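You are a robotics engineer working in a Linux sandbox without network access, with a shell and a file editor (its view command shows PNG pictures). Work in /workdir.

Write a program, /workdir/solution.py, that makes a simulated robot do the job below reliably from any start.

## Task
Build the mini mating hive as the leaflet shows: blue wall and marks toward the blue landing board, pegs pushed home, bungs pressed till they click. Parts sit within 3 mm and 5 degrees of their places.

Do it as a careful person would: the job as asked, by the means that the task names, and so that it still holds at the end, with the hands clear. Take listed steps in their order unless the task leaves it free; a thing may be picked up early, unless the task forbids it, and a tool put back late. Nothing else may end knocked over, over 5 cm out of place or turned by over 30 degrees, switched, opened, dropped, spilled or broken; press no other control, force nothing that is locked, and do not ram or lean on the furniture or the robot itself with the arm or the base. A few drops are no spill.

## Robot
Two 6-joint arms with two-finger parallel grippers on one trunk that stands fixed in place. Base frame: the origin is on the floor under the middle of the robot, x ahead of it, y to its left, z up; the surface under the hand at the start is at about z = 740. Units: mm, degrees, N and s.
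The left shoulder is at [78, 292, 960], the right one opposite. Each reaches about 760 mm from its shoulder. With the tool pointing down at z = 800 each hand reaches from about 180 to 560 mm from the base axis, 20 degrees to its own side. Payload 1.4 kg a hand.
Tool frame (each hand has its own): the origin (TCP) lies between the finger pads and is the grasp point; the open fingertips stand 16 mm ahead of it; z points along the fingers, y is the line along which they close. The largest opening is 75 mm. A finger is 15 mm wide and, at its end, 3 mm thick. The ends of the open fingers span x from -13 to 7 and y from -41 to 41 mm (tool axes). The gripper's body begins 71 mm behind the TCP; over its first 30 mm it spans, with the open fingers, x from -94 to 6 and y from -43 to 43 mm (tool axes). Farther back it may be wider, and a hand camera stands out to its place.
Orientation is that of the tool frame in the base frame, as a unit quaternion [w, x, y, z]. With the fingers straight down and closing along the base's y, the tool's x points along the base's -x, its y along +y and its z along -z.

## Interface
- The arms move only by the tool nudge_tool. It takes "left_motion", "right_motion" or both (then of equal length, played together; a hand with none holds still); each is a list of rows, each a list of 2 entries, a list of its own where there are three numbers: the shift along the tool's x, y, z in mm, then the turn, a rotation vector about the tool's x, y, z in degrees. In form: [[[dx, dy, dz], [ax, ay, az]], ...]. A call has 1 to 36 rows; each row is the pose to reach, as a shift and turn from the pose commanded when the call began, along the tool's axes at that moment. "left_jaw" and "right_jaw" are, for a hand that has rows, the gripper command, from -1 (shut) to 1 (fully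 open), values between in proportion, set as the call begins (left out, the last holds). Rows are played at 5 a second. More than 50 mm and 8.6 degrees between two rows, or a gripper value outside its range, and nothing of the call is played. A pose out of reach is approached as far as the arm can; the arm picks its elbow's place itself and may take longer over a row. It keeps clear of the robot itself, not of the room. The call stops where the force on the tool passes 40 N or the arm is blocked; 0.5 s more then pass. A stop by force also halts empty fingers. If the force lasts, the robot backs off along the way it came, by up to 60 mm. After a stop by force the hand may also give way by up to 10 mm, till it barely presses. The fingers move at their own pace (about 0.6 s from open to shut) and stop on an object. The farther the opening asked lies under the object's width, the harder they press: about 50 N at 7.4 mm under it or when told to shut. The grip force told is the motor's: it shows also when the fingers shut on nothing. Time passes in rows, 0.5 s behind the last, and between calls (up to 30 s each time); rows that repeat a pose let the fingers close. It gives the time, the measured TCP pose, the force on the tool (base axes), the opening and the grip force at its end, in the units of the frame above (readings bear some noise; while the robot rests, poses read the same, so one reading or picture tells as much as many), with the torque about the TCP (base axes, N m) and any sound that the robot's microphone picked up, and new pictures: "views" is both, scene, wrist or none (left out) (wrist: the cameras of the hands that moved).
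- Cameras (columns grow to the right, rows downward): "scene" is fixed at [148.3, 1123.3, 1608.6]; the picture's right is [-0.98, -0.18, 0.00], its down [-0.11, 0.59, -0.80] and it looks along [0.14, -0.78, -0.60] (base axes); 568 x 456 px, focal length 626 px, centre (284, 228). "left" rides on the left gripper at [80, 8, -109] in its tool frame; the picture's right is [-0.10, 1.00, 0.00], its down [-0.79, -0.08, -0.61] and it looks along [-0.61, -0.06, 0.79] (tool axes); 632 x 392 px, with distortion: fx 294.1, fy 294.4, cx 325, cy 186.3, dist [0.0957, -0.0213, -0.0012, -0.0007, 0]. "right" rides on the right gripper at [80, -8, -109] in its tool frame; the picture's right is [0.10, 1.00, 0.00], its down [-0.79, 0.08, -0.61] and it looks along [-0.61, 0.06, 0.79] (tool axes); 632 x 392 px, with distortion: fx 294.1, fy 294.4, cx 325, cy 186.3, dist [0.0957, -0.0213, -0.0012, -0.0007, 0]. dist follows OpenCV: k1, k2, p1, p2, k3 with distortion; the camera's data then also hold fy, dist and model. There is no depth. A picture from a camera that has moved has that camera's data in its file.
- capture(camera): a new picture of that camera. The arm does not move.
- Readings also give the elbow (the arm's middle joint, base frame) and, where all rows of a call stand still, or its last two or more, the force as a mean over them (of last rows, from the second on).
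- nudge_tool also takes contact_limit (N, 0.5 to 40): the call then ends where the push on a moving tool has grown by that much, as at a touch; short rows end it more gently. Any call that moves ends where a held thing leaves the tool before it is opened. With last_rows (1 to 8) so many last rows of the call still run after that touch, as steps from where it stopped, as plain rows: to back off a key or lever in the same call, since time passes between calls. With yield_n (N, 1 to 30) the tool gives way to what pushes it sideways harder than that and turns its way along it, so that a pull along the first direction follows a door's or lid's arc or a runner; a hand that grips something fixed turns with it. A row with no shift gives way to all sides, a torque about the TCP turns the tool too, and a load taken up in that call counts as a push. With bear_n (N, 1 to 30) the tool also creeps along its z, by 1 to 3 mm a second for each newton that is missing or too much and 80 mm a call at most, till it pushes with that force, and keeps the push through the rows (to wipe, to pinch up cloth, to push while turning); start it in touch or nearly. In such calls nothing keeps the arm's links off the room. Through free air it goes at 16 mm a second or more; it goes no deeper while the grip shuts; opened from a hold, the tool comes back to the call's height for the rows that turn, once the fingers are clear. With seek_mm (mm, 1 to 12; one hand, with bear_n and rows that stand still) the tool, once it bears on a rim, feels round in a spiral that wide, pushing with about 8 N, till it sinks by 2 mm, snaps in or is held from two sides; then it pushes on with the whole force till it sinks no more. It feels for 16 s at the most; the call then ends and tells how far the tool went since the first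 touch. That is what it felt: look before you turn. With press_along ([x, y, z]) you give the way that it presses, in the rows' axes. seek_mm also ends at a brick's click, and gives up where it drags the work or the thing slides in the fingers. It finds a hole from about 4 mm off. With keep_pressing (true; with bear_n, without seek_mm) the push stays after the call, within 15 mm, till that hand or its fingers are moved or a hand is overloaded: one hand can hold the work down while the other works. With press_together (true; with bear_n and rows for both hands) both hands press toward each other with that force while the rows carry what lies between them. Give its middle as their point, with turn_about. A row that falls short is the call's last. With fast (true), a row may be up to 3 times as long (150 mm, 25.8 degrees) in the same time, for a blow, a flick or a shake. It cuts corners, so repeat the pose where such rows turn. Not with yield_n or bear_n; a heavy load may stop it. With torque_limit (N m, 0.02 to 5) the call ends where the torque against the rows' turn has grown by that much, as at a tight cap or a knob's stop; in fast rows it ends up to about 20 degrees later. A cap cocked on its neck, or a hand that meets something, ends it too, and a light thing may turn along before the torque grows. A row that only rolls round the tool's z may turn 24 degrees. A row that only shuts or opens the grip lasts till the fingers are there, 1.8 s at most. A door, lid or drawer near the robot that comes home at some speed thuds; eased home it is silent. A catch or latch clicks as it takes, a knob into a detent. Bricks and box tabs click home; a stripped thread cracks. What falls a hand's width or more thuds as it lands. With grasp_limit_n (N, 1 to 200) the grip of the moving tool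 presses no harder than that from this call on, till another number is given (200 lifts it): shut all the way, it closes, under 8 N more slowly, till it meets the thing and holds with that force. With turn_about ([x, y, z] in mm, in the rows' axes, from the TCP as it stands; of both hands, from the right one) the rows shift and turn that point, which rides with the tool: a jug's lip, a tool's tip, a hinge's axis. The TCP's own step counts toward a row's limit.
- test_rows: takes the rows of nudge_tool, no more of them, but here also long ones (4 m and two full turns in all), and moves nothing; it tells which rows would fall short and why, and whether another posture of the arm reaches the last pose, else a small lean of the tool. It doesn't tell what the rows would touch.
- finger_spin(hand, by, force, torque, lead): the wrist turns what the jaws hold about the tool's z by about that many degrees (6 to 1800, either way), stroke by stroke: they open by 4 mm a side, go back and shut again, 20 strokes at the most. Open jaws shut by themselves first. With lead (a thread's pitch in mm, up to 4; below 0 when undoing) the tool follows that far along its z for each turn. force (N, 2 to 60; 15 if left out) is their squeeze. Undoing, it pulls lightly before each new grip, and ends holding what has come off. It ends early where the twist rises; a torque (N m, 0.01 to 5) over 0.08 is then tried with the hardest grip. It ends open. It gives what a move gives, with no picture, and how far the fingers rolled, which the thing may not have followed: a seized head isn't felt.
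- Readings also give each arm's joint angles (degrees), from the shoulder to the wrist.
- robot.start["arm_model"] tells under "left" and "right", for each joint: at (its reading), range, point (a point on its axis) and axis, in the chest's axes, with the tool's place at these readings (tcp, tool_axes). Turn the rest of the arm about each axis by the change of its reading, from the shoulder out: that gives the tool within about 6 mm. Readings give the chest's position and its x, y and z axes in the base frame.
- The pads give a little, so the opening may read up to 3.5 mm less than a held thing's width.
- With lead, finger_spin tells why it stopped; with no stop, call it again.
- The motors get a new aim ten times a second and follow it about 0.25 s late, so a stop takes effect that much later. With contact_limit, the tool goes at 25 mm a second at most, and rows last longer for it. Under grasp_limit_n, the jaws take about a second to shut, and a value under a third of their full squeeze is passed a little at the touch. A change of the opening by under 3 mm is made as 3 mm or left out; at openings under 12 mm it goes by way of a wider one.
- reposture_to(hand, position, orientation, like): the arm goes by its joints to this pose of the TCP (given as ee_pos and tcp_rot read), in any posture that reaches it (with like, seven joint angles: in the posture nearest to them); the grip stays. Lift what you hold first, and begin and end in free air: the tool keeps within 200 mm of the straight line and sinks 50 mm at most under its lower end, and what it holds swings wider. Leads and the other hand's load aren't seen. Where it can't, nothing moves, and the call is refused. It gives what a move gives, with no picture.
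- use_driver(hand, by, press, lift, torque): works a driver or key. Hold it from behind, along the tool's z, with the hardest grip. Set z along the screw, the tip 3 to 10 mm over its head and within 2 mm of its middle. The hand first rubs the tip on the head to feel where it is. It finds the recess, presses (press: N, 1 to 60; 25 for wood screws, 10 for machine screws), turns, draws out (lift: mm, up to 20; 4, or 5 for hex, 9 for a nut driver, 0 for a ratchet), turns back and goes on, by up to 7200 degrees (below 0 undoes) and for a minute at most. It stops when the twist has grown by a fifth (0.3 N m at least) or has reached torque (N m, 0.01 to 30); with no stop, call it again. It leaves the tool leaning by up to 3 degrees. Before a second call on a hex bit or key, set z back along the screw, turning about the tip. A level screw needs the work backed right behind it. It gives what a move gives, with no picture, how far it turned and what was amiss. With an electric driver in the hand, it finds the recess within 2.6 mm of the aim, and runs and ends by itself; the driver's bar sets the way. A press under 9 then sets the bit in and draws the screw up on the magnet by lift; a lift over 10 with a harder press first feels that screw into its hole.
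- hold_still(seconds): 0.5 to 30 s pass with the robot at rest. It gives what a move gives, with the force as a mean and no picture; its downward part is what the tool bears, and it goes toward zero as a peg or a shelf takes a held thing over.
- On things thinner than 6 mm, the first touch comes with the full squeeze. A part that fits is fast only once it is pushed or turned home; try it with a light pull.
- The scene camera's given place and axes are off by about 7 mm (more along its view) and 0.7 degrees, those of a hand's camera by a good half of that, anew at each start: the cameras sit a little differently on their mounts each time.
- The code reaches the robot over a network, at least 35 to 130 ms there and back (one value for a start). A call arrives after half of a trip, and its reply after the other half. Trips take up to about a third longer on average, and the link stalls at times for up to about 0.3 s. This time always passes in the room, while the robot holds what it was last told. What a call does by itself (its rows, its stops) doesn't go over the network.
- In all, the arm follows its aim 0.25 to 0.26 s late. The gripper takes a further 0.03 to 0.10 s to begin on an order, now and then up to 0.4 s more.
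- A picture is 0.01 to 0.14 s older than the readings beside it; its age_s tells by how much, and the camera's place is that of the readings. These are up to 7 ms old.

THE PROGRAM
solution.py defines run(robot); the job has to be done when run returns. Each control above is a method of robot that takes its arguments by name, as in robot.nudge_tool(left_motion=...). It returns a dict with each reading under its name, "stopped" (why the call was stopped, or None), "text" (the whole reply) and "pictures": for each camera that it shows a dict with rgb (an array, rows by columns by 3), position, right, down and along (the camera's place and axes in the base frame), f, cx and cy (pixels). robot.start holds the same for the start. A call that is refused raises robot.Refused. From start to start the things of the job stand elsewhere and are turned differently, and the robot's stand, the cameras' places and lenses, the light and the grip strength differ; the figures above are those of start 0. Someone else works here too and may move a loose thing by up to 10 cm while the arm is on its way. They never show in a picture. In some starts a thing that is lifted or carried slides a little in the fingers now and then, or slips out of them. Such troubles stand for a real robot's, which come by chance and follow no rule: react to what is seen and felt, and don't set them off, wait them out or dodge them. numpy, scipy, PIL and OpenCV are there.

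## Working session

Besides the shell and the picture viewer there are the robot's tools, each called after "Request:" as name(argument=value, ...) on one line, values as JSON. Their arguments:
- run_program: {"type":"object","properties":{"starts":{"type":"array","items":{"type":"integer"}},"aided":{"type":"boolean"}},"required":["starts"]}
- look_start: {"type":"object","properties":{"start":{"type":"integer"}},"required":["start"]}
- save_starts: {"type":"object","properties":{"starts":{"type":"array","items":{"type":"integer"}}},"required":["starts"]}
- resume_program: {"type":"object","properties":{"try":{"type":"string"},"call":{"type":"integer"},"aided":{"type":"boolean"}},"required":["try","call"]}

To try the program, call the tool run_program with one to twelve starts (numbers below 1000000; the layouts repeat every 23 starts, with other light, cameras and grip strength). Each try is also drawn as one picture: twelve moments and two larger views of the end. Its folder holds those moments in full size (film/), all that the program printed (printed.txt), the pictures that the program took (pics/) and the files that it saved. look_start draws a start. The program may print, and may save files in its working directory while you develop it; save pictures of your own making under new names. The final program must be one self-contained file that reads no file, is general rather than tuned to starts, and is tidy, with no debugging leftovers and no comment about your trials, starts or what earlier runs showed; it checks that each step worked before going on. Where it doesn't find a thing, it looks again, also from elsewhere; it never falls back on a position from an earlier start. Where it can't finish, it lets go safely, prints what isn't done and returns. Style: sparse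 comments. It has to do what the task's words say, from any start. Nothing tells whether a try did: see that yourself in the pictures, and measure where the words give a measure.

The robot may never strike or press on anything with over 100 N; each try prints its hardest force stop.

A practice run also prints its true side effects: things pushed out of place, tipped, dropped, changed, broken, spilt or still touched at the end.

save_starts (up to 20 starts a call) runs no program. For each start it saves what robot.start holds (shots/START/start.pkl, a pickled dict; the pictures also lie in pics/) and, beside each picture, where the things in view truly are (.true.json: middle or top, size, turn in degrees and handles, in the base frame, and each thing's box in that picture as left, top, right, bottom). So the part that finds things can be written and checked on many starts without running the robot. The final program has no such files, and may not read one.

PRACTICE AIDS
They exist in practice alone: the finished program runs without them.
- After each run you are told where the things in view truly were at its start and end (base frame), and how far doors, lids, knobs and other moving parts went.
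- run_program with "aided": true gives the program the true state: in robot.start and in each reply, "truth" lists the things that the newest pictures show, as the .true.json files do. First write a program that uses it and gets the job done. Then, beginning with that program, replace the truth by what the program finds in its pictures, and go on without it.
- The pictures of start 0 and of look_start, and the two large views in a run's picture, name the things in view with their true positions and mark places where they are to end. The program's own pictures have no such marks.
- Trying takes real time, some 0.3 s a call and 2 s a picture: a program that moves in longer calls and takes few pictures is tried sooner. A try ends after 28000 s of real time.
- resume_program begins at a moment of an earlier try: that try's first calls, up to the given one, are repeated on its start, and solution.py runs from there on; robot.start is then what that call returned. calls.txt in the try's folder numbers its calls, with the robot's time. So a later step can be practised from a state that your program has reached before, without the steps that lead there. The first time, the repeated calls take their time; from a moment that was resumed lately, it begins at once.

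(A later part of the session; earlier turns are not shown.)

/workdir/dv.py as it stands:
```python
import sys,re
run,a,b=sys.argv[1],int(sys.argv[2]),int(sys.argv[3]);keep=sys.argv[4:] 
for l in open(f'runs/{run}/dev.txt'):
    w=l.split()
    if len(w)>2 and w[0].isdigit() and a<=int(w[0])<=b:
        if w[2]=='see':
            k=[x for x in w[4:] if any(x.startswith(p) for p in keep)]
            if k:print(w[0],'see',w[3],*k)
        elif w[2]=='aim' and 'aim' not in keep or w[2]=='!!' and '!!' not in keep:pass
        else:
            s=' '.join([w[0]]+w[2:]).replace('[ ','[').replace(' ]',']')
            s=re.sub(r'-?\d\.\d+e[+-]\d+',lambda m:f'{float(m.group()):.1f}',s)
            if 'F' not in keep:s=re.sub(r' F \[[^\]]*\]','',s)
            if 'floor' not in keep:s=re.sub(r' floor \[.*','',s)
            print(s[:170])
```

```bash
cd /workdir && python3 dv.py 025_start11 749 830 | cut -c1-220; echo; python3 dv.py 025_start7 727 840 | cut -c1-220
```

```text
749 search bung 0.86 True [374. 177. 755.] [-5. -55. -54.]
749 moved by [0.9 0.4]
749 pick bung left seat 3.9 lean 0,0 w 33.0 [5. 7. 15. 69. -136. 19.]
754 at grasp [0.8 -1.1 -1.1 0.1 -0.2 0.2] 50.0
755 at grasp [0.7 -0.6 -0.6 -0. -0.2 0.2] 50.0
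756 width 31.9 33.0 49.7
758 in hand [-0.4 -0.1 18.0 -69.3 136.0 -18.3]
758 move bung left seat 1.1
759 q left [13. 29. 93. 51. 61. 106.]
761 in hand [-0.6 0.1 18.5 -67.8 132.9 -20.2]
763 in hand [-0.6 0.1 18.4 -67.7 132.7 -20.2]
763 line 16.5 [0.2 -1.2 16.4] [-0. 0.2 -0.1]
765 in hand [-0.6 0.1 18.5 -67.7 132.6 -20.2]
765 line 15.1 [0.4 1. 15.] [0.8 0.1 -0.1]
766 ENTER bung 12 try 0 ok 10.0 [1.1 -0. 9.8] [0.1 -1. 0.1]
767 lowered 9.4 [1.4 0.2 9.2] [0.3 -1.2 0.1]
768 lowered 9.3 [1.5 0.5 9.1] [0.3 -1.3 0.1]
769 pressed 4 902.2 [-1.9, 0.6, 4.7] False
770 pressed 8 898.3 [-0.6, 0.3, 7.2] False
771 pressed 12 896.2 [-1.2, -0.1, 12.6] False
775 deviation [0.7 0.1] [0.0 -0.7 0.3 0.1 -0.0 126.0] 9
778 shifted bung [-0.4 1.6 5.2 -2.7 2.9 -1.5]
781 at grasp [-0.9 0.2 -5.7 -0. 0. 0.1] 0
784 at grasp [-0.3 -0.6 -6. 0. -0.1 -0.2] 0
787 at grasp [-1.2 0.1 -5.6 -0. 0. -0.1] 0
788 TROUBLE Mislaid('the bung is not where it was thought to be')
788 find bung
797 search bung 0.85 True [444. 76. 883.] [1. -6. -140.]
797 moved by [0.4 0.2]
797 deviation [0.5 4.7] [-0.1 -0.4 5. 3.9 -2.9 -50.1] 9
803 at grasp [1.2 -1. -0.3 0.1 0.1 -0.1] 0
804 pressed 4 915.0 [-1.1, 1.3, 4.2] False
805 pressed 8 914.5 [-2.0, 1.6, 9.6] False
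806 pressed 12 913.6 [-1.8, 0.5, 13.5] False
807 pressed 16 912.7 [-3.7, 1.3, 17.0] False
808 pressed 20 912.1 [-2.2, 0.9, 20.7] False
809 pressed 24 908.5 [-1.6, 1.0, 25.4] False
810 pressed 28 904.9 [-1.9, 0.8, 28.5] False
811 TROUBLE Trouble('the left arm stopped in row 7 (left hand): the arm was blocked (hand on something outside); the commanded pose is now the measured one')
811 deviation [0.8 4.6] [-0.5 -0.5 5.2 3.7 -2.9 -50.2] 9
817 at grasp [-1.6 -0.3 0.3 0.1 -0.1 -0.] 0
818 pressed 4 915.4 [-3.3, 1.6, 4.4] False
819 pressed 8 914.9 [-3.5, 2.3, 8.9] False
820 pressed 12 914.2 [-3.5, 1.5, 13.3] False
821 pressed 16 913.6 [-1.6, 1.1, 17.1] False
822 pressed 20 912.8 [-3.3, 1.1, 21.9] False
823 pressed 24 908.8 [-3.0, 1.1, 24.9] False
824 pressed 28 905.7 [-0.9, 0.6, 29.0] False
825 TROUBLE Trouble('the left arm stopped in row 6 (left hand): the arm was blocked (hand on something outside); the commanded pose is now the measured one')
825 deviation [1.1 4.9] [-0.5 -0.9 5.4 4.2 -2.7 -50.7] 9

727 DONE peg
727 CHECKPOINT 18 cpu 186 rss 288
727 pick bung right seat 3.1 lean 0,0 w 33.0 [-6. 5. 15. 42. 130. -17.]
732 at grasp [1.3 -0.7 -0.9 0.1 0.2 -0.] 55.0
733 at grasp [0.9 1.1 -0.1 -0. 0.1 0.3] 55.0
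734 width 32.2 33.0 58.1
736 in hand [4.1 0.1 15.0 -41.2 -127.0 18.7]
736 move bung right seat 2.2
737 q right [43. 40. 75. 20. 104. 13.]
739 in hand [3.6 0.3 15.7 -41.2 -127. 19.1]
741 shifted bung [0.4 -0.2 -0.1 -0. -0.5 0.]
741 in hand [3.3 0.4 16.1 -41.2 -127.4 19.3]
741 line 17.4 [1. 2.4 17.4] [0.2 0.3 -0.1]
743 in hand [3.3 0.4 16. -41.1 -127.4 19.4]
743 line 17.6 [0.4 1.4 17.4] [0.3 0.8 -0.]
744 ENTER bung 12 try 0 ok 10.0 [0.2 0.8 9.9] [0.4 -0. 0.]
745 lowered 9.4 [-0.5 1.6 9.3] [0.7 0.2 -0.]
746 lowered 9.1 [-0.6 2.2 9.] [0.9 0.3 -0.1]
747 pressed 4 899.4 [-3.7, -3.3, 5.1] False
748 pressed 8 895.2 [-2.6, -1.3, 8.5] False
749 TROUBLE Trouble('the right arm stopped in row 7 (right hand): the arm was blocked; the commanded pose is now the measured one')
758 search bung 0.58 True [505. 79. 908.] [-0. 3. 61.]
758 slipped by [1.6 3.3]
758 move bung right seat 2.4
759 q right [44. 37. 82. 12. 105. 12.]
761 in hand [3.6 0.2 15.8 -41. -126.4 19.1]
763 in hand [3.6 0.3 15.6 -41. -126.7 19.3]
763 line 16.9 [0.6 1.3 16.8] [-0. 0.4 0.]
764 ENTER bung 12 try 0 ok 10.9 [-0.5 1.7 10.8] [0.5 -0.2 -0.4]
765 lowered 9.3 [-1.5 2.8 9.1] [1.3 -0.1 0.1]
766 lowered 9.3 [-1.8 2.8 9.1] [1.3 0.1 0.]
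767 pressed 4 899.1 [-3.7, -3.0, 5.7] False
768 pressed 8 895.3 [-3.2, -2.7, 9.3] False
769 TROUBLE Trouble('the right arm stopped in row 7 (right hand): the arm was blocked; the commanded pose is now the measured one')
772 move bung right lay 8.7
775 q right [57. 71. 49. 12. 92. 1.]
776 in hand [4.1 0.3 15. -41.1 -126.8 19.2]
777 lowered 0.8 [-1.1 0.8 0.8] [0.5 -0.3 0.1]
781 pick bung left seat 1.8 lean 0,0 w 33.0 [0. 6. 16. 119. 119. -16.]
788 at grasp [-0.7 2.7 -0.7 -0. -0.1 -0.4] 42.5
789 at grasp [0. -0.3 -0.1 -0.2 0. 0.1] 42.5
790 width 32.0 33.0 58.6
792 in hand [-1.4 0.1 17.5 -118.3 -118.2 17.7]
792 move bung left seat 0.3
793 q left [27. 49. 49. 67. 98. 29.]
795 in hand [-1.6 0.1 17.3 -119.1 -119.0 16.0]
797 in hand [-1.6 0.1 17.2 -119.1 -118.9 15.9]
797 line 16.1 [-0.1 0.1 16.1] [0.2 -0.2 0.]
798 ENTER bung 12 try 0 no 13.0 [1.1 2.1 12.8] [0.9 -0.6 -0.1]
799 PECK bung [0. 0.] no 13.0 [1.2 2. 12.8] [0.8 -0.6 0.1]
800 PECK bung [-0.5 0.4] ok 10.7 [0.1 0.3 10.7] [0.3 -0.3 0.1]
801 lowered 5.8 [0. 0.3 5.7] [0.3 -0.2 0.1]
802 lowered 5.4 [0.2 0.3 5.3] [0.4 -0.4 0.1]
803 pressed 4 899.4 [-5.5, 3.3, 5.6] False
804 pressed 8 898.9 [-4.6, 2.6, 8.7] False
805 pressed 12 898.1 [-2.8, 1.4, 12.1] False
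806 pressed 16 893.3 [0.7, -0.3, 18.1] True
810 deviation [0.4 0.4] [-0.1 0.4 0.4 -0.6 0.1 -180.0] 3
810 DONE bung
810 CHECKPOINT 19 cpu 213 rss 288
810 pick bung left seat 3.4 lean 0,0 w 33.0 [-3. 1. 17. 21. 134. -9.]
815 at grasp [-2.3 -0.7 0.7 0.3 -0.4 -0.2] 55.0
816 at grasp [-2. -0.8 0.6 0.4 -0.3 -0.2] 55.0
817 at grasp [0.8 -0.6 -0.4 -0.2 0.1 0.3] 55.0
818 width 32.0 33.0 57.8
820 in hand [7.8 0.1 14.5 -21.2 -134.2 9.1]
820 move bung left seat 1.9
822 q left [39. 50. 54. 34. 107. 17.]
824 in hand [7.9 0.2 14.3 -21.2 -134. 9.2]
826 in hand [7.8 0.2 14.4 -21.2 -134.2 9.3]
826 line 18.6 [-1.5 3. 18.5] [0.4 0.1 0.4]
828 in hand [7.8 0.2 14.5 -21.1 -134.3 9.4]
828 line 17.2 [0.9 0.9 17.1] [-0. -0.6 0.1]
829 ENTER bung 12 try 0 ok 10.7 [0.4 0.3 10.6] [0.3 -0.4 0.]
830 lowered 9.7 [0.7 1. 9.5] [0.6 -0.6 0.]
831 lowered 9.5 [0.6 1.4 9.4] [0.7 -0.5 0.1]
832 pressed 4 901.6 [-6.9, 5.5, 5.1] False
833 pressed 8 897.6 [-4.7, 4.4, 8.3] False
834 pressed 12 894.7 [-5.6, 3.9, 13.0] False
838 shifted bung [0.8 -0.7 4.6 1. 2. 0.3]
838 deviation [1.6 2.2] [0.6 1.4 4.6 -0.8 2.4 90.2] 9
838 TROUBLE Trouble('the bung cannot be reached')
838 deviation [1.6 2.2] [0.6 1.4 4.6 -0.8 2.4 90.2] 9
838 TROUBLE Trouble('the bung cannot be reached')
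838 deviation [1.6 2.2] [0.6 1.4 4.6 -0.8 2.4 90.2] 9
838 TROUBLE Trouble('the bung cannot be reached')
838 deviation [1.6 2.2] [0.6 1.4 4.6 -0.8 2.4 90.2] 9
838 TROUBLE Trouble('the bung cannot be reached')
838 deviation [1.6 2.2] [0.6 1.4 4.6 -0.8 2.4 90.2] 9
838 TROUBLE Trouble('the bung cannot be reached')
838 deviation [1.6 2.2] [0.6 1.4 4.6 -0.8 2.4 90.2] 9
838 TROUBLE Trouble('the bung cannot be reached')
838 deviation [1.6 2.2] [0.6 1.4 4.6 -0.8 2.4 90.2] 9
838 TROUBLE Trouble('the bung cannot be reached')
838 deviation [1.6 2.2] [0.6 1.4 4.6 -0.8 2.4 90.2] 9
838 TROUBLE Trouble('the bung cannot be reached')
838 FAIL bung gave up
```

```bash
cd /workdir && cat > bg.py <<'E'
import glob,re,sys
for f in sorted(glob.glob('runs/02[2-9]_*/dev.txt')):
    run=f.split('/')[1]
    cur=None
    for l in open(f):
        w=l.split()
        if len(w)<4: continue
        s=' '.join(w[2:]).replace('[ ','[').replace(' ]',']')
        if s.startswith('ENTER bung') or s.startswith('PECK bung'):
            if cur: pass
            cur=[run,w[0],'']; pr=[]
        elif cur and s.startswith('lowered'):
            cur[2]=re.sub(r' F \[.*','',s)
        elif cur and s.startswith('pressed'):
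            pr.append(f"{w[3]}:{w[4]}")
            if 'True' in s:
                print(*cur,q,' '.join(pr),'CLICK');cur=None
        elif cur and (s.startswith('deviation') or s.startswith('TROUBLE')):
            print(*cur,q,' '.join(pr),'NO',s[:70]);cur=None
        if s.startswith('q '): q=s
E
python3 bg.py | cut -c1-230; grep -n "bung\|COLLAR" src/c_parts.py
```

```text
022_start6 1891 lowered 7.8 [-2.6 4.1 7.7] [1. 0.3 -0.] q right [41. 28. 93. 15. 107. 15.] 4:5.0 8:2.9 12:0.3 16:-4.0 NO TROUBLE Trouble('the right arm stopped: stopped in row 7 (right hand):
022_start6 2021 lowered 3.0 [0.2 1.5 2.8] [0.7 0.4 0.] q right [36. 27. 94. 12. 92. 1.] 4:2.5 8:1.2 12:-1.1 16:-3.3 NO TROUBLE Trouble('the right arm stopped: stopped in row 7 (right hand):
023_start1 822  q right [49. 51. 53. 32. 78. -13.]  NO TROUBLE Trouble('the bung does not go in')
023_start4 822  q left [23. 43. 58. 77. 90. 93.]  NO TROUBLE Trouble('the bung does not go in')
023_start4 871 lowered 5.0 [-0.1 -0.2 4.9] [0.4 -0. 0.2] q left [36. 43. 58. 76. 91. -93.] 4:905.5 8:904.7 12:903.4 16:898.6 CLICK
023_start5 749 lowered 5.0 [1.1 0.6 4.9] [0.3 -0.2 -0.1] q left [30. 46. 53. 70. 95. 31.] 4:903.4 8:903.0 12:902.0 16:896.9 CLICK
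023_start5 818  q right [27. 49. 46. 69. 88. -11.]  NO TROUBLE Trouble('the bung does not go in')
023_start5 865  q right [27. 51. 44. 71. 88. -11.]  NO TROUBLE Trouble('the bung does not go in')
023_start5 886 lowered 8.6 [-1.8 0.5 8.4] [1.1 0.8 0.1] q right [27. 50. 44. 71. 88. -11.] 4:907.6 8:904.7 12:902.7 16:897.7 CLICK
023_start6 778 lowered 9.5 [1.4 5.9 9.1] [2.5 -1. 0.4] q left [36. -0. 138. -16. 119. 21.] 4:899.1 8:894.5 NO deviation [0.4 5.5] [-0.2 -0.3 5.8 0.3 -8.5 178.5] 9
024_start12 786 lowered 6.4 [2.2 0.1 6.3] [0.2 -1.3 0.] q left [12. 49. 54. 76. 75. 98.] 4:893.4 8:892.1 12:890.7 16:885.8 CLICK
024_start12 811 lowered 6.1 [-0.2 0.9 6.] [0.7 0.1 0.3] q right [35. 48. 53. 53. 108. 37.] 4:897.2 8:895.7 12:893.6 16:888.0 CLICK
024_start13 789 lowered 5.5 [0.8 0.7 5.5] [0.4 -0.3 -0.1] q left [28. 24. 87. 65. 89. 100.] 4:908.6 8:908.0 12:906.7 16:904.7 20:900.4 CLICK
024_start13 817 lowered 5.3 [-0.5 1.2 5.2] [0.7 0.4 0.] q right [40. 43. 59. 74. 90. -50.] 4:896.1 8:895.5 12:894.2 16:889.7 CLICK
024_start14 838 lowered 5.6 [-0.2 0.1 5.5] [0.4 -0.1 -0.1] q left [33. 30. 83. 71. 101. -52.] 4:899.5 8:899.0 12:897.7 16:896.7 20:891.7 CLICK
024_start14 864 lowered 6.0 [-2.7 -0.7 5.9] [-0. 0.9 0.1] q right [34. 48. 54. 74. 75. 106.] 4:898.7 8:897.9 12:896.6 16:891.3 CLICK
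024_start15 832 lowered 5.7 [-0.2 -0.6 5.6] [0. -0.4 -0.1] q left [10. 44. 60. 79. 91. 99.] 4:895.1 8:894.6 12:893.3 16:889.2 CLICK
024_start15 866 lowered 5.2 [0. 0.7 5.1] [0.5 -0.1 0.] q left [33. 47. 56. 54. 107. 28.] 4:895.5 8:895.2 12:893.8 16:889.1 CLICK
024_start16 772 lowered 6.5 [0. 1. 6.4] [0.7 -0.2 -0.1] q left [11. 31. 79. 74. 91. 103.] 4:905.5 8:904.3 12:903.4 16:898.7 CLICK
024_start16 800 lowered 5.9 [0.9 1.5 5.8] [0.7 -0.2 0.1] q left [34. 36. 73. 49. 106. 33.] 4:897.8 8:897.3 12:895.7 16:891.2 CLICK
024_start17 1004 lowered 6.1 [0.4 1.6 5.9] [0.8 -0.3 -0.] q left [31. 33. 77. 44. 104. 25.] 4:899.2 8:898.5 12:896.5 16:891.6 CLICK
024_start18 700 lowered 5.6 [0.8 0.7 5.5] [0.4 -0.4 -0.] q left [26. 26. 85. 71. 89. 101.] 4:906.1 8:905.7 12:904.8 16:900.0 CLICK
024_start18 725 lowered 5.7 [-0.3 -0.1 5.6] [0.4 0.1 0.1] q right [33. 40. 65. 70. 95. 30.] 4:900.1 8:900.0 12:899.2 16:895.0 CLICK
024_start19 888 lowered 5.9 [0.6 0.5 5.9] [0.3 -0.2 -0.] q left [4. 14. 105. 63. 91. 94.] 4:891.8 8:891.5 12:890.5 16:886.0 CLICK
024_start19 913 lowered 5.6 [-0.7 0.4 5.6] [0.3 0.3 -0.1] q left [35. 36. 71. 73. 91. -56.] 4:897.3 8:896.8 12:895.8 16:891.0 CLICK
024_start21 658 lowered 5.5 [0.8 -0.2 5.4] [0.5 -0.2 0.] q left [6. 27. 85. 64. 89. 92.] 4:896.3 8:895.8 12:894.5 16:889.6 CLICK
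024_start21 694 lowered 5.7 [1.1 0. 5.6] [0.6 -0.5 -0.1] q left [28. 44. 56. 62. 95. 23.] 4:897.1 8:896.2 12:894.5 16:889.7 CLICK
024_start9 770 lowered 5.9 [0.6 0.6 5.8] [0.7 -0.3 -0.1] q left [29. 37. 70. 72. 90. 24.] 4:897.7 8:897.1 12:895.9 16:890.8 CLICK
024_start9 798 lowered 8.4 [0.5 -0. 8.2] [0.7 -0.5 -0.1] q left [44. 51. 44. 73. 100. 39.] 4:899.3 8:897.6 12:896.6 16:891.4 CLICK
025_start11 766 lowered 9.3 [1.5 0.5 9.1] [0.3 -1.3 0.1] q left [13. 29. 93. 51. 61. 106.] 4:902.2 8:898.3 12:896.2 NO deviation [0.7 0.1] [0.00e+00 -7.00e-01 3.00e-01 1.00e-01 -0.00e+00 1.
025_start11 913 lowered 6.2 [-0.1 1.4 6.1] [0.7 0.2 -0.] q right [35. 32. 79. 43. 108. 29.] 4:897.4 8:896.1 12:894.7 16:889.2 CLICK
025_start13 707 lowered 5.5 [0.3 0.6 5.3] [0.6 -0.4 -0.] q left [31. 39. 66. 71. 89. 31.] 4:898.8 8:898.4 12:896.8 16:895.1 20:890.7 CLICK
025_start13 734 lowered 5.5 [0.2 0.8 5.5] [0.5 0.1 -0.2] q right [39. 43. 59. 73. 90. -50.] 4:896.0 8:895.5 12:894.1 16:889.3 CLICK
025_start14 707 lowered 5.3 [-0. 0.3 5.3] [0.5 0.1 0.] q left [28. 21. 94. 61. 90. -57.] 4:895.6 8:895.1 12:894.3 16:892.9 20:888.4 CLICK
025_start14 735 lowered 5.0 [-0.6 -0.8 4.9] [0.6 0.3 0.1] q right [43. 55. 37. 74. 94. 24.] 4:898.7 8:898.4 12:897.1 16:892.0 CLICK
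025_start16 904 lowered 4.8 [1.3 -0.7 4.7] [0.3 -0.4 -0.] q left [11. 31. 79. 74. 91. 103.] 4:904.3 8:904.3 12:903.7 16:898.9 CLICK
025_start16 931 lowered 5.2 [0.4 0.9 5.1] [0.5 -0.3 -0.] q left [31. 50. 47. 72. 93. 15.] 4:898.3 8:898.0 12:896.8 16:892.4 CLICK
025_start19 728 lowered 4.7 [0.4 3.8 4.5] [1.4 0.1 0.2] q left [16. -15. 140. 11. 102. 12.] 4:896.7 8:896.2 12:892.8 NO deviation [0.7 4.8] [0.3 0.7 4.7 3.7 3.1 18.3] 9
025_start19 765 lowered 6.4 [0.7 0. 6.3] [0.2 -0.9 0.1] q left [18. 23. 94. 59. 78. 107.] 4:900.2 8:899.0 12:897.4 16:893.0 CLICK
025_start20 731 lowered 8.6 [-3.3 0.9 8.4] [0.2 1. 0.1] q right [54. 39. 75. 17. 75. -10.] 4:900.1 8:896.1 12:892.7 NO deviation [0.9 1.5] [-0.8 0.5 5.9 1.7 0.4 -108.8] 9
025_start20 777 lowered 5.8 [0.7 0.2 5.7] [0.6 -0.3 -0.1] q left [41. 42. 62. 73. 91. -71.] 4:893.2 8:892.5 12:890.6 16:885.7 CLICK
025_start22 829 lowered 6.0 [0.1 0.9 5.9] [0.8 0.3 -0.1] q right [52. 45. 58. 61. 111. 45.] 4:898.8 8:897.9 12:897.0 16:892.1 CLICK
025_start22 858 lowered 10.2 [-2.2 4.6 9.8] [2. 1.2 -0.2] q right [37. 9. 129. -12. 104. 9.] 4:900.9 8:895.9 NO deviation [0.5 3.3] [-0.2 0.6 5.1 2. -3.9 144.4] 9
025_start4 659 lowered 4.9 [0.9 0.4 4.8] [0.6 -0.3 -0.1] q left [23. 42. 60. 76. 90. 92.] 4:904.1 8:903.5 12:901.8 16:896.9 CLICK
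025_start4 713 lowered 5.5 [1.1 0.5 5.4] [0.7 -0.6 -0.] q left [41. 50. 47. 52. 100. 18.] 4:905.6 8:904.4 12:902.4 16:897.1 CLICK
025_start5 694 lowered 5.8 [-1.5 2.4 5.7] [0.9 0.4 0.1] q left [40. 41. 65. 70. 102. -103.] 4:903.5 8:902.5 12:900.9 16:895.7 CLICK
025_start5 720 lowered 8.1 [-1.7 -1. 8.] [0.4 0.6 0.3] q right [18. 45. 59. 71. 77. 106.] 4:905.0 8:902.0 12:900.0 16:894.5 CLICK
025_start7 744 lowered 9.1 [-0.6 2.2 9.] [0.9 0.3 -0.1] q right [43. 40. 75. 20. 104. 13.] 4:899.4 8:895.2 NO TROUBLE Trouble('the right arm stopped in row 7 (right hand): the arm 
025_start7 764 lowered 9.3 [-1.8 2.8 9.1] [1.3 0.1 0.] q right [44. 37. 82. 12. 105. 12.] 4:899.1 8:895.3 NO TROUBLE Trouble('the right arm stopped in row 7 (right hand): the arm 
025_start7 800 lowered 5.4 [0.2 0.3 5.3] [0.4 -0.4 0.1] q left [27. 49. 49. 67. 98. 29.] 4:899.4 8:898.9 12:898.1 16:893.3 CLICK
025_start7 829 lowered 9.5 [0.6 1.4 9.4] [0.7 -0.5 0.1] q left [39. 50. 54. 34. 107. 17.] 4:901.6 8:897.6 12:894.7 NO deviation [1.6 2.2] [0.6 1.4 4.6 -0.8 2.4 90.2] 9
6:COLLARS = ((-58, 0), (74, 30))
101:    for x, y in COLLARS:
107:    return top_plate(125, 75, 5, PLY, BURNT, [ring(x, y, 15.6) for x, y in COLLARS]).box(-21.6, 27.6, -7.5, 7.5, 5, 26.6, BRICK).grip("xy").done()
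115:def bung_shape():
```

```bash
cd /workdir; cat src/c_parts.py
```

```text
PLY, BURNT, RACK, PINE = (228, 200, 170), (45, 30, 22), (185, 130, 85), (235, 220, 175)
BLUE, GREEN, ORANGE, YELLOW, WHITE = (60, 120, 200), (50, 125, 60), (190, 100, 25), (230, 200, 55), (215, 213, 210)
RED, BRICK, STEEL, GLASS, BLACK, WAX = (205, 50, 48), (195, 90, 60), (100, 100, 102), (112, 110, 102), (38, 38, 40), (180, 140, 35)
PRINT, GREY = (205, 200, 195), (90, 90, 91)
NOTCHES = (-75, -41, -7, 27)
COLLARS = ((-58, 0), (74, 30))
WALL_PITCH, FRAME_PITCH = 33.2, 38


def floor_shape():
    slots = [rect(x0, x1, y - 2.8, y + 2.8) for x0, x1 in ((-78.4, -41.6), (8.6, 31.4)) for y in (60, -60)]
    outline, shape = rect(-125, 125, -85, 85), Shape()
    shape.prism("z", 10, 15, outline, PLY, BURNT, slots + [rect(-74.8, 26.8, -35.8, 35.8), rect(58.25, 98.75, -41.75, 41.75)])
    shape.prism("z", 0, 10, outline, PLY, BURNT, slots + [rect(-66, 18, -27, 27)])
    for x0, x1, top in ((-125, -74.8, 15), (-74.8, -66, 10), (18, 26.8, 10), (26.8, 58, 15), (58, 99, 10), (99, 125, 15)):
        shape.block(x0, x1, -42, 42, 0, top)
    for s in (1, -1):
        shape.block(-125, 125, s * 35.8, s * 85, 0, 15).block(-66, 18, s * 27, s * 35.8, 0, 10)
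    return shape.box(-150, -125, -45, 45, 0, 15, BLUE, BURNT).done()


def cut(x, half, z0, z1, flare, depth):
    """Outline of a slot from its mouth at z0 to z1, from low x to high x."""
    neck = z0 + np.sign(z1 - z0) * depth
    return [(x - half - flare, z0), (x - half, neck), (x - half, z1), (x + half, z1), (x + half, neck), (x + half + flare, z0)]


def long_wall_shape():
    notches = [p for x in NOTCHES for p in cut(x, 6.45, 114, 106.5, 1.8, 3.5)]
    slots = [cut(x, 2.8, 114, 63.6, 2.4, 4) for x in (-102.5, 54.5, 102.5)]
    tabs = [p for x, w in ((20, 11), (-60, 18)) for p in ((x + w, 14), (x + w, 4), (x + w - 3, 0), (x - w + 3, 0), (x - w, 4), (x - w, 14))]
    outline = [(-118, 14), (-118, 114), *slots[0], *notches, *slots[1], *slots[2], (118, 114), (118, 14), *tabs]
    shape = Shape().prism("y", -2.5, 2.5, outline, PLY, BURNT).block(-118, 118, -2.5, 2.5, 14, 106.5)
    for x0, x1 in ((-118, -81.5), (33.5, 118)):
        shape.block(x0, x1, -2.5, 2.5, 106.5, 114)
    for x in NOTCHES[:3]:
        shape.block(x + 6.5, x + 27.5, -2.5, 2.5, 106.5, 114).grip("x")
    shape.block(-78, -42, -2.5, 2.5, 0, 14).grip("x").block(9, 31, -2.5, 2.5, 0, 14).grip("x")
    return shape.grip("y", -118, 118, -2.5, 2.5, 14, 110).done()


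def cross_wall_outline(middle):
    return [(-75.5, 100), (-75.5, 0), *cut(-60, 2.8, 0, 50, 1.5, 5), *middle, *cut(60, 2.8, 0, 50, 1.5, 5), (75.5, 0), (75.5, 100)]


def end_wall_shape(colour):
    outline = cross_wall_outline([(-11.8, 0), (-11.8, 16.2), (11.8, 16.2), (11.8, 0)]) + mirrored([(14, 100), (14, 119), (11, 123)])
    shape = Shape().prism("y", -2.5, 2.5, outline, colour, BURNT, [rect(-5.7, 5.7, 107.4, 114.6)])
    for s in (1, -1):
        guide = [(s * x, y) for x, y in ((23.3, -2.5), (29, -2.5), (29, -9.5), (16, -9.5), (16, -7.8), (23.3, -7.8))]
        shape.prism("z", 0, 50, guide, PLY)
    shape.block(-75.5, 75.5, -2.5, 2.5, 0, 100).grip("y").block(-14, 14, -2.5, 2.5, 100, 123).grip("xy")
    return shape.block(-29, 29, -9.5, -2.5, 0, 50).done()


def partition_shape():
    gaps = [rect(s * 4, s * 44, z - 2.5, z + 2.5) for s in (1, -1) for z in (63.4, 73.6, 83.8)]
    return Shape().prism("y", -2.5, 2.5, cross_wall_outline([]), ORANGE, BURNT, gaps).block(-75.5, 75.5, -2.5, 2.5, 0, 100).grip("y").done(HALF_TURN)


def screen_shape():
    gaps = [rect(x - 1.35, x + 1.35, s * 8, s * 26) for x in (-39, 39) for s in (1, -1)]
    shape = Shape().prism("z", 0, 3.4, rect(-50, 50, -35, 35), STEEL, holes=gaps).block(-50, 50, -35, 35, 0, 3.4).grip("z")
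    return shape.box(-25, 25, -3.8, 3.8, 3.4, 20, STEEL).grip("xy").done(HALF_TURN)


def cup_shape():
    shape = Shape().prism("z", 0, 97, rect(-40.2, 40.2, -18.8, 18.8), WHITE, holes=[rect(-38.3, 38.3, -16.6, 16.6)], top=rect(-40.7, 40.7, -19.1, 19.1))
    for s in (1, -1):
        shape.block(s * 38.4, s * 41, -19.5, 19.5, 0, 97).grip("x").block(-41, 41, s * 16.9, s * 19.5, 0, 97).grip("y")
    return shape.block(-41, 41, -19.5, 19.5, 0, 3.4).grip("y", -41, 41, -19.5, 19.5, 0, 97).done(HALF_TURN)


def ladder_shape():
    return Shape().box(-36.1, 36.1, -15.1, 15.1, 0, 3.4, BLACK).grip("yz").box(-33.9, 33.9, -2, 2, 3.4, 99, BLACK).grip("y").done(HALF_TURN)


def frame_shape():
    shape = Shape().box(-56.5, 56.5, -9, 9, 64, 76, PINE).grip("yz").box(-45, 45, -8, 8, 0, 5.7, PINE).box(-45, 45, -1, 1, 5.7, 64, WAX)
    for s in (1, -1):
        shape.box(s * 56.5, s * 65.5, -6, 6, 69, 76, PINE).box(s * 45, s * 51, -8, 8, 0, 64, PINE).grip("xy")
    return shape.done(HALF_TURN)


def slide_shape(colour):
    vents = [rect(-11, 11, z - 2, z + 2) for z in (6.1, 12.6)] if colour == YELLOW else []
    shape = Shape().prism("y", -1.5, 1.5, mirrored([(17.7, 0), (20, 3), (20, 96)]), colour, holes=vents).block(-20, 20, -1.5, 1.5, 0, 96).grip("xy")
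    for x, z, face in itertools.product(range(-12, 13, 6), (30, 36, 42), (1, -1) if colour == WHITE else ()):
        shape.mark("y", 1.5 * face, face, rect(x - 1.2, x + 1.2, z - 1.2, z + 1.2), BURNT)
    return shape.box(-6.9, 6.9, -18.4, -1.5, 72.5, 95.7, colour).grip("x").done()


def top_plate(length, width, thickness, face, edge, holes):
    slots = [rect(x - 3.2, x + 3.2, -14.7, 14.7) for x in (-102.5, 102.5)]
    shape = Shape().prism("z", 0, thickness, rect(-length, length, -width, width), face, edge, slots + holes)
    return shape.block(-length, length, -width, width, 0, thickness).grip("z").mark("z", thickness, 1, ring(-92, -45, 15, 6), BLUE)


def cover_shape():
    shape = top_plate(113, 67.5, 3, GLASS, GLASS, [])
    for x, y in COLLARS:
        shape.prism("z", 3, 23, ring(x, y, 14.1), WHITE, GLASS, [ring(x, y, 10.4)]).block(x - 14, x + 14, y - 14, y + 14, 3, 23).round_grip("xy")
    return shape.done()


def lid_shape():
    return top_plate(125, 75, 5, PLY, BURNT, [ring(x, y, 15.6) for x, y in COLLARS]).box(-21.6, 27.6, -7.5, 7.5, 5, 26.6, BRICK).grip("xy").done()


def peg_shape():
    shape = Shape().prism("z", 0, 4.9, [(0, -5), (16, -5), (24.4, -3), (24.4, 3), (16, 5), (0, 5)], BRICK).block(0, 24.4, -5, 5, 0, 5).grip("yz")
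    return shape.box(-15.6, 0, -10, 10, 0, 19.7, BRICK).grip("xyz").done()


def bung_shape():
    shape = Shape().prism("z", 0, 14.5, ring(0, 0, 16.5), RED).prism("z", -12, 0, ring(0, 0, 8.7), RED, top=ring(0, 0, 10.2))
    shape.block(-16.5, 16.5, -16.5, 16.5, 0, 14.5).round_grip("x").block(-9.4, 9.4, -9.4, 9.4, -12, 0).round_grip("x")
    return shape.grip("z", -6, 6, -6, 6, -12, 14.5).done(range(0, 360, 18))


def small_rack_shape():
    shape = Shape().box(-24, 140, -44, 44, 0, 10, RACK).block(40, 76, -44, 44, 10, 25)
    for y, s in itertools.product((26, -20), (1, -1)):
        shape.box(-17, 17, y + s * 3.8, y + s * 9, 10, 50, RACK)
    return shape.prism("z", 10, 25, rect(40, 76, -44, 44), RACK, holes=[rect(47.5, 68.5, y - 10.5, y + 10.5) for y in (23, -23)]).done()


def rack_shape(length, rim, pitch, count, post):
    shape, (x0, x1, y0, y1, top) = Shape().box(-length, length, -rim, (count - 1) * pitch + rim, 0, 10, RACK), post
    for k, sx, sy in itertools.product(range(count), (1, -1), (1, -1)):
        shape.box(sx * x0, sx * x1, k * pitch + sy * y0, k * pitch + sy * y1, 10, top, RACK)
    return shape.done()


def leaflet_shape():
    return Shape().prism("y", 0, 3, rect(-210, 210, 0, 297), PRINT).block(-210, 210, 0, 60, 0, 297).done()


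def room_shape(table):
    """What surrounds a table with this outline, and the robot's own plate and shoulders."""
    shape = Shape().prism("z", TABLE_Z - 3, TABLE_Z - 2, rect(-900, 2500, -2500, 2500), GREY, holes=[table])
    shape.box(-160, 163, -440, 440, 790, 857, GREY).block(-160, 165, -440, 440, 857, 869).block(10, 110, 250, 350, 857, 1000).block(10, 110, -350, -250, 857, 1000)
    return shape.block(0, 1200, -1200, 1200, TABLE_Z - 200, TABLE_Z).done()
```

```bash
cd /workdir && cat src/g_space.py; sed -n 1,60p dry.py
```

```text
# ---------------------------------------------------------------- room to move (boxes: their poses and half sizes)

MM_PER_DEGREE = np.array([8, 8, 7, 4, 3.5, 2.5])
ROBOT_PLATE = extent(-160, 165, -440, 440, 790, 869)
LINK_BLOCKS = {1: extent(-42, 42, -45, 45, 140, 300), 2: extent(-42, 245, -42, 42, -38, 95), 3: extent(-75, 75, -42, 42, -110, 40)}
HAND_BLOCKS = np.array([extent(-97, 9, -47, 47, -104, -64), extent(-82, -6, -38, 38, -170, -104),
                        extent(-6, 62, -24, 24, -160, -104), extent(58, 104, -28, 28, -142, -90)])


def finger_blocks():
    z, back, _, outer = np.array(FINGER[::-1]).T
    cuts = [16, 11, 4, -8, -18, -28, -38, -70]
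    return np.array([extent(np.interp(low, z, back), 6.5, 0, np.interp(low, z, outer), low, high) for high, low in zip(cuts, cuts[1:])])


FINGER_BLOCKS = finger_blocks()


def placed(T, blocks):
    boxes = np.repeat(T[..., None, :, :], blocks.shape[-2], -3)
    boxes[..., :3, 3] += (T[..., None, :3, :3] @ blocks[..., :3, None])[..., 0]
    return boxes, np.broadcast_to(blocks[..., 3:], boxes.shape[:-2] + (3,))


def joined(boxes):
    return np.concatenate([T for T, _ in boxes], -3), np.concatenate([half for _, half in boxes], -2)


def hand_boxes(T, opening):
    finger = FINGER_BLOCKS + np.asarray(opening)[..., None, None] * [0, .5, 0, 0, 0, 0]
    return joined([placed(T, finger), placed(T, finger * [1, -1, 1, 1, 1, 1]), placed(T, HAND_BLOCKS)])


def arm_boxes(arm, q, opening, load=None):
    """Boxes of an arm at these motor angles, with the part that it holds."""
    frames = [arm.base() @ frame for frame in links(arm.side, arm.true_angles(q, 0))]
    boxes = [hand_boxes(frames[6], opening)] + [placed(frames[k], block[None]) for k, block in LINK_BLOCKS.items()]
    return joined(boxes + ([placed(frames[6] @ load.local, load.shape.blocks)] if load else []))


def separation(A, a, B, b):
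    """The widest gap between pairs of boxes along any separating axis; negative where they overlap."""
    M = inv(A) @ B
    R, Q, t, i, j = M[:, :3, :3], abs(M[:, :3, :3]), M[:, :3, 3:], [1, 2, 0], [2, 0, 1]
    a, b = a[:, :, None], b[:, None, :]
    faces_a = abs(t) - a - (Q * b).sum(2, keepdims=True)
    faces_b = abs((t * R).sum(1, keepdims=True)) - b - (Q * a).sum(1, keepdims=True)
    edges = abs(t[:, j] * R[:, i] - t[:, i] * R[:, j]) - a[:, i] * Q[:, j] - a[:, j] * Q[:, i] - b[:, :, i] * Q[:, :, j] - b[:, :, j] * Q[:, :, i]
    edges = np.where(Q < .999, edges / np.sqrt(np.maximum(1 - Q * Q, 1e-3)), -1e3)
    return np.maximum(np.maximum(faces_a, faces_b), edges).max((1, 2), initial=-1e3)


def clearance(movers, obstacles, reach=30.):
    """For each row of moving boxes the least gap to the obstacles, up to the reach."""
    (A, a), (B, b), result = movers, obstacles, np.full(len(movers[0]), float(reach))
    span = (abs(B[:, :3, :3]) @ b[..., None])[..., 0] + reach
    for first in range(0, len(A), 200):
        T, half = A[first:first + 200].reshape(-1, 4, 4), a[first:first + 200].reshape(-1, 3)
        size = (abs(T[:, :3, :3]) @ half[..., None])[..., 0]
        low, high = T[:, :3, 3] - size, T[:, :3, 3] + size
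        near = np.flatnonzero(((B[:, :3, 3] + span > np.fmin.reduce(low)) & (B[:, :3, 3] - span < np.fmax.reduce(high))).all(1))
        touching = True
        for k in range(3):
            touching = touching & (B[near, k, 3] + span[near, k] > low[:, k, None]) & (B[near, k, 3] - span[near, k] < high[:, k, None])
        i, j = np.nonzero(touching)
        np.minimum.at(result, first + i // A.shape[1], separation(T[i], half[i], B[near[j]], b[near[j]]))
    return result


def arm_room(arm, q, opening, obstacles, reach=30., load=None):
    """The clearance of postures. The robot keeps its hands off its own plate by what its motors read, not by where they truly are."""
    own = clearance(hand_boxes(forward(arm.side, q), opening), placed(np.eye(4), ROBOT_PLATE[None]), reach + 4) - 4
    return np.minimum(clearance(arm_boxes(arm, q, opening, load), obstacles, reach), own)


def strain(q):
    """How awkward a posture is; infinite where the arm cannot hold it."""
    spare = np.minimum(q - np.maximum(Q_MIN, [-120, -45, 33, -90, 20, -120]), np.minimum(Q_MAX, [120, 120, 170, 90, 160, 120]) - q)
    cost = (np.maximum(1 - spare / [20, 20, 20, 8, 25, 15], 0) ** 2).sum(-1) + (abs(q[..., 4] - 90) / 70) ** 2
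    return np.where((spare > .5).all(-1), cost, np.inf)


def find_path(side, start, goal, room):
    """Postures from start to goal between which straight moves keep clear; room gives the clearance of postures."""
    ends = np.array([start, goal])
    cramped = room(ends)

    def free(q):
        ramps = .7 * cramped - 1 + margin / 120 * cdist(q * MM_PER_DEGREE, ends * MM_PER_DEGREE)
        return room(q) >= np.minimum(ramps.min(1), margin)

    def passable(a, b):
        q = np.linspace(a, b, int(norm((a - b) * MM_PER_DEGREE) / 14) + 3)[1:-1]
        return free(q[len(q) // 6::len(q) // 3 + 1]).all() and free(q).all()

    for count, margin in ((150, 22), (400, 20), (600, 13)):
        if passable(start, goal):
            return ends
        along, size = np.clip(rng.uniform(-.5, 1.5, (count, 1)), 0, 1), rng.uniform(0, count / 250, (count, 1))
        Ts = forward(side, start + along * (goal - start))
        Ts[:, :3, 3] += rng.normal(size=(count, 3)) * 60 * size + rng.uniform(10, 180, (count, 1)) * UP
        nodes = inverse(side, Ts) + rng.normal(size=(count, 6)) * [4, 4, 6, 14, 12, 18] * size
        nodes[:, 3] = np.minimum(nodes[:, 3], 84)
        nodes = nodes[strain(nodes) < 3]
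        nodes = np.vstack([ends, nodes[free(nodes)]])
        lengths, proven = cdist(nodes * MM_PER_DEGREE, nodes * MM_PER_DEGREE) ** 1.15 + 150, set()
        for _ in range(count):
            previous, path = dijkstra(lengths, indices=0, return_predecessors=True)[1], [1]
            if previous[1] < 0:
                break
            while path[0]:
                path.insert(0, previous[path[0]])
            for a, b in zip(path, path[1:]):
                if (a, b) not in proven and not passable(nodes[a], nodes[b]):
                    lengths[a, b] = lengths[b, a] = 0
                    break
                proven.add((a, b))
            else:
                return nodes[path]
    return None


# ---------------------------------------------------------------- grasps

PAD = np.array([(x, 0, z) for z in np.arange(15, -14, -2.) for x in np.arange(5.5, -26, -2) if x > -5.8 - .75 * (16 - z)])
HAND_CORNERS = np.array([(6.5, 0, 16), (-9, 0, 16), (-97, 47, -64), (9, 47, -64), (104, 28, -90)]).T
FINGER_PLAY, HOVER = 9.5, 55.


def backed(distance):
    return pose([0, 0, -distance])


def skewing(skew):
    """A hard to reach part is pinched with the hand leaning out or twisted; it swings square as the fingers close."""
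    return pose([0, 0, 10], rot([skew[0], 0, skew[1]])) @ pose([0, 0, -10])


def skewed_width(width, skew):
    return width / np.cos(norm(skew) * RAD) + 16 * np.tan(norm(skew) * RAD)


def fits_round(shape, poses, widths):
    """Whether the open hand can come to these poses without touching the part."""
    rooms = [clearance(hand_boxes(poses @ backed(d), widths + FINGER_PLAY), placed(np.eye(4), shape.blocks), 3) for d in (0, 15, 35)]
    return np.min(rooms, 0) > 1.2


@functools.lru_cache(None)
def grasps_of(shape):
    """Tool poses in the part's frame, with the width they pinch, a cost for how badly they hold and the block between the pads."""
    found = []
    for (axis, block, rounded), angle, flip in itertools.product(shape.grips, range(0, 360, 15), (1, -1)):
        centre, half, y = block[:3], block[3:], np.eye(3)[axis] * flip
        z = rot(np.eye(3)[axis] * angle) @ np.eye(3)[axis - 1]
        x = np.cross(y, z)
        across = abs(x) @ half
        for offset in np.linspace(-across, across, 2 * int(np.clip(across / 3.5, 2, 7)) + 1)[1:-1]:
            line = centre + offset * x + np.arange(-150, 150.)[:, None] * z
            inside = line[(abs(line - centre) <= half + .01).all(1)]
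            for depth in [d for d in (4 if len(inside) < 8 or half[axis] > 8 else 5.5, 8, 12, 17, 25) if d < len(inside) + 6 and len(inside)]:
                T = pose(inside[0] + (depth - 16) * z, np.c_[x, y, z])
                touch = apply(T, PAD)
                touch = touch[(abs(touch - centre) <= half + .01).all(1)]
                sideways = (touch - centre)[:, 1 - axis]
                if len(touch) >= 7 and (not rounded or min(sideways.max(), -sideways.min()) > 2.4):
                    lever = norm(touch.mean(0) - shape.weight_centre)
                    cost = 14 / len(touch) + 2 / norm(touch.std(0)) + (lever / 70) ** 2 + .15 * (angle % 90 > 0) + .8 * (depth == 5.5)
                    found.append((T, 2 * half[axis], cost, block))
    poses, widths, costs, blocks = map(np.array, zip(*found))
    keep = fits_round(shape, poses, widths) & (costs < 5)
    return poses[keep], widths[keep], costs[keep], blocks[keep]


@functools.lru_cache(None)
def skew_costs(shape, skew):
    """What a skew adds to the cost of each grasp; infinite where a pad would miss its face."""
    poses, widths, costs, blocks = grasps_of(shape)
    if not any(skew):
        return 0 * costs
    tools = poses @ skewing(skew)
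    pads = PAD @ tools[:, :3, :3].transpose(0, 2, 1) + (tools[:, :3, 3] - blocks[:, :3])[:, None]
    usable = fits_round(shape, tools, skewed_width(widths, skew))
    for side in (.5, -.5):
        travel = (side * widths[:, None] - (pads * poses[:, None, :3, 1]).sum(2)) / np.cos(norm(skew) * RAD)
        usable &= (abs(pads + travel[..., None] * tools[:, None, :3, 1]) <= blocks[:, None, 3:] + .1).all(2).sum(1) >= 6
    return np.where(usable, 2 + norm(skew) * (5 + costs) / 30 + bool(skew[1]) * shape.radius / 40, np.inf)


def purchase(shape, tool):
    """How many points of a pad bear on a part, with the tool at this pose in the part's frame."""
    points = apply(tool, PAD)
    return max(((abs(points - block[:3]) <= block[3:] + 4 * np.eye(3)[axis]).all(1).sum() for axis, block, _ in shape.grips if abs(tool[axis, 1]) > .7), default=99)


def way_between(T, end):
    """The motions that take a part from a pose part of the way, and all the way, to another."""
    return np.array([blend(T, end, .4), end]) @ inv(T)


def lifting(height):
    return way_between(np.eye(4), pose(height * UP))


def reach_costs(hand, tools, widths, out):
    """The strain of holding a part with the tool at these poses, of backing off, and of taking the part along a way out."""
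    x, y, z, height = (tools[..., 2, k, None] for k in range(4))
    lowest = (height + x * HAND_CORNERS[0] + z * HAND_CORNERS[2] - abs(y) * np.maximum(HAND_CORNERS[1], (widths[:, None] + FINGER_PLAY) / 2 + 3)).min(-1)
    costs, chosen = np.full(lowest.shape, np.inf), (lowest > TABLE_Z + .8) & (z[..., 0] < .5)
    costs[chosen] = strain(hand.angles_for(tools[chosen]))
    chosen = np.isfinite(costs)
    costs[chosen] += (strain(hand.angles_for(tools[chosen] @ backed(HOVER))) + strain(hand.angles_for(out[1] @ tools[chosen]))) / 3
    return costs


def crowding(hand, tools, widths, out, obstacles, leeway=0):
    """A cost for how little room the hand has at these poses and on its ways to them."""
    room = np.full(len(tools), 8.)
    for moved, back, extra in ((np.eye(4), 0, 0), (np.eye(4), 18, 1), (np.eye(4), HOVER, 6), (out[0], 0, 1), (out[1], 0, 3)):
        alive = np.flatnonzero(room > .8)
        q = hand.angles_for(moved @ tools[alive] @ backed(back))
        room[alive] = np.minimum(room[alive], arm_room(hand, q, widths[alive] + FINGER_PLAY, obstacles, 8 + extra) - extra + leeway)
    return np.where(room > .8, 3 / np.maximum(room, .8) - .375, np.inf)


def hold_costs(hand, Ts, poses, widths, out, obstacles, extra=0, leeway=0):
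    """For each grasp the least cost over these alternative poses of the part, and which pose has it."""
    tools = Ts[:, None] @ poses
    costs = reach_costs(hand, tools, widths, out) + extra
    i, j = np.nonzero(np.isfinite(costs))
    costs[i, j] += crowding(hand, tools[i, j], widths[j], out, obstacles, leeway)
    return costs.min(0), costs.argmin(0)
import os,sys;os.environ['OPENBLAS_NUM_THREADS']='1'
exec(open('dev3.py').read())
import glob
for f in sorted(glob.glob('src/[i-m]_*.py'))+['src/z_log.py']:exec(compile(open(f).read(),f,'exec'))
NAMES='room leaflet floor wall_rack frame_rack small_rack blue green orange long0 long1 frame0 frame1 frame2 frame3 lid cover cup ladder screen yellow white bung0 bung1 peg0 peg1'.split()
class Fake:
    def __init__(s,st):s.start=start(st)
class Refused(Exception):pass
Fake.Refused=Refused
def nudge(self,rows,opening=None,**k):
    DEV['n']+=1;DEV['t']+=.6+.2*len(rows)
    self.assume(self.q,np.zeros(6),self.opening if opening is None else (opening or self.expect));self.posture=(self.q,self.play,self.opening);self.reply={**self.reply,'stopped':None};self.adrift=False;self.clicked=True
def send(self,commands,opening=None):
    if not np.isfinite(commands).all():raise Trouble('a pose is out of reach')
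    q=self.link;n=np.linalg.cholesky(self.scatter(q))@rng.normal(size=6)*NOISE;z=self.lead(q,np.zeros(6))[0]
    for c in commands:
        z=self.lead(c,np.zeros(6))[0];b=self.lead(c,np.ones(6))[0]-z;q=np.clip(q,c+n-z-b,c+n-z+b)
    p=self.load
    if p is not None and FIT and FIT[0].part is p:
        self.assume(q,np.zeros(6),self.opening);l=FIT[0].level()
        if l<0 and abs(FIT[0].places(FIT[0].middle)[:2]).max()<40:q=self.angles_for(pose(-l*UP)@self.T)
    self.command=commands[-1];self.assume(q,np.zeros(6),self.opening);self.nudge(commands,opening)
NOISE=.7;FIT=[];run0=Fitting.run
def run1(s,*a):
    FIT[:]=[s]
    try:return run0(s,*a)
    finally:FIT[:]=[]
Fitting.run=run1
Hand.nudge=nudge;Hand.send=send
class Dry(Builder):
    def photograph(s,*h):DEV['t']+=.7;DEV['pics']=DEV.get('pics',0)+len(h);return []
    def study(s,v):return collections.defaultdict(lambda:.9)
    def search(s,b,*a,**k):b.known=True;s.certainty[b]=1;return True
    def pinch_home(s,peg,seat):
        for h in s.hands:h.expect=20
        return super().pinch_home(peg,seat)
    def grasp(s,hand,part,g):hand.expect=g.width;return super().grasp(hand,part,g)
def dry(st):
    _,T,E,outline=pickle.load(open(f'v/det2_{st}.pkl','rb'));B=Dry(Fake(st));DEV.update(file=None,path=f'v/dry{st}.txt',n=0,t=0,pics=0)
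    for h,e in zip(B.hands,E):h.errors=e;h.cached=None;B.samples[h]=View(B.robot.start['pictures'][h.name])
    for b,n in zip(B.world.bodies,NAMES):b.reset(T[n],LOOSE);B.certainty[b]=1
    for b in B.parts:
        if 'wall' in b.name or b.name=='partition':b.attach(B.wall_rack)
        if b.name=='frame':b.attach(B.frame_rack)
    B.outline=outline;B.room.shape=room_shape(B.outline);return B
if __name__=='__main__':
  for st in map(int,sys.argv[1:]):
    B=dry(st);t=time.time()
    try:B.clear_site()
    except Trouble as e:say('FAIL',e)
    for seat in SEATS:
        try:B.fill(seat)
        except Trouble as e:
            say('FAIL',e);p=next(p for p in B.named(seat.name) if p not in B.seated)
            for h in B.hands:h.carry(None)
            p.reset(B.floor.T@seat.pose,LOOSE,B.floor);B.seated[p]=B.unfilled.pop(0).pose
    out=[]
    for l in open(f'v/dry{st}.txt'):
        w=l.split()[2:]
        if w[0]=='aside':out.append('ASIDE')
```

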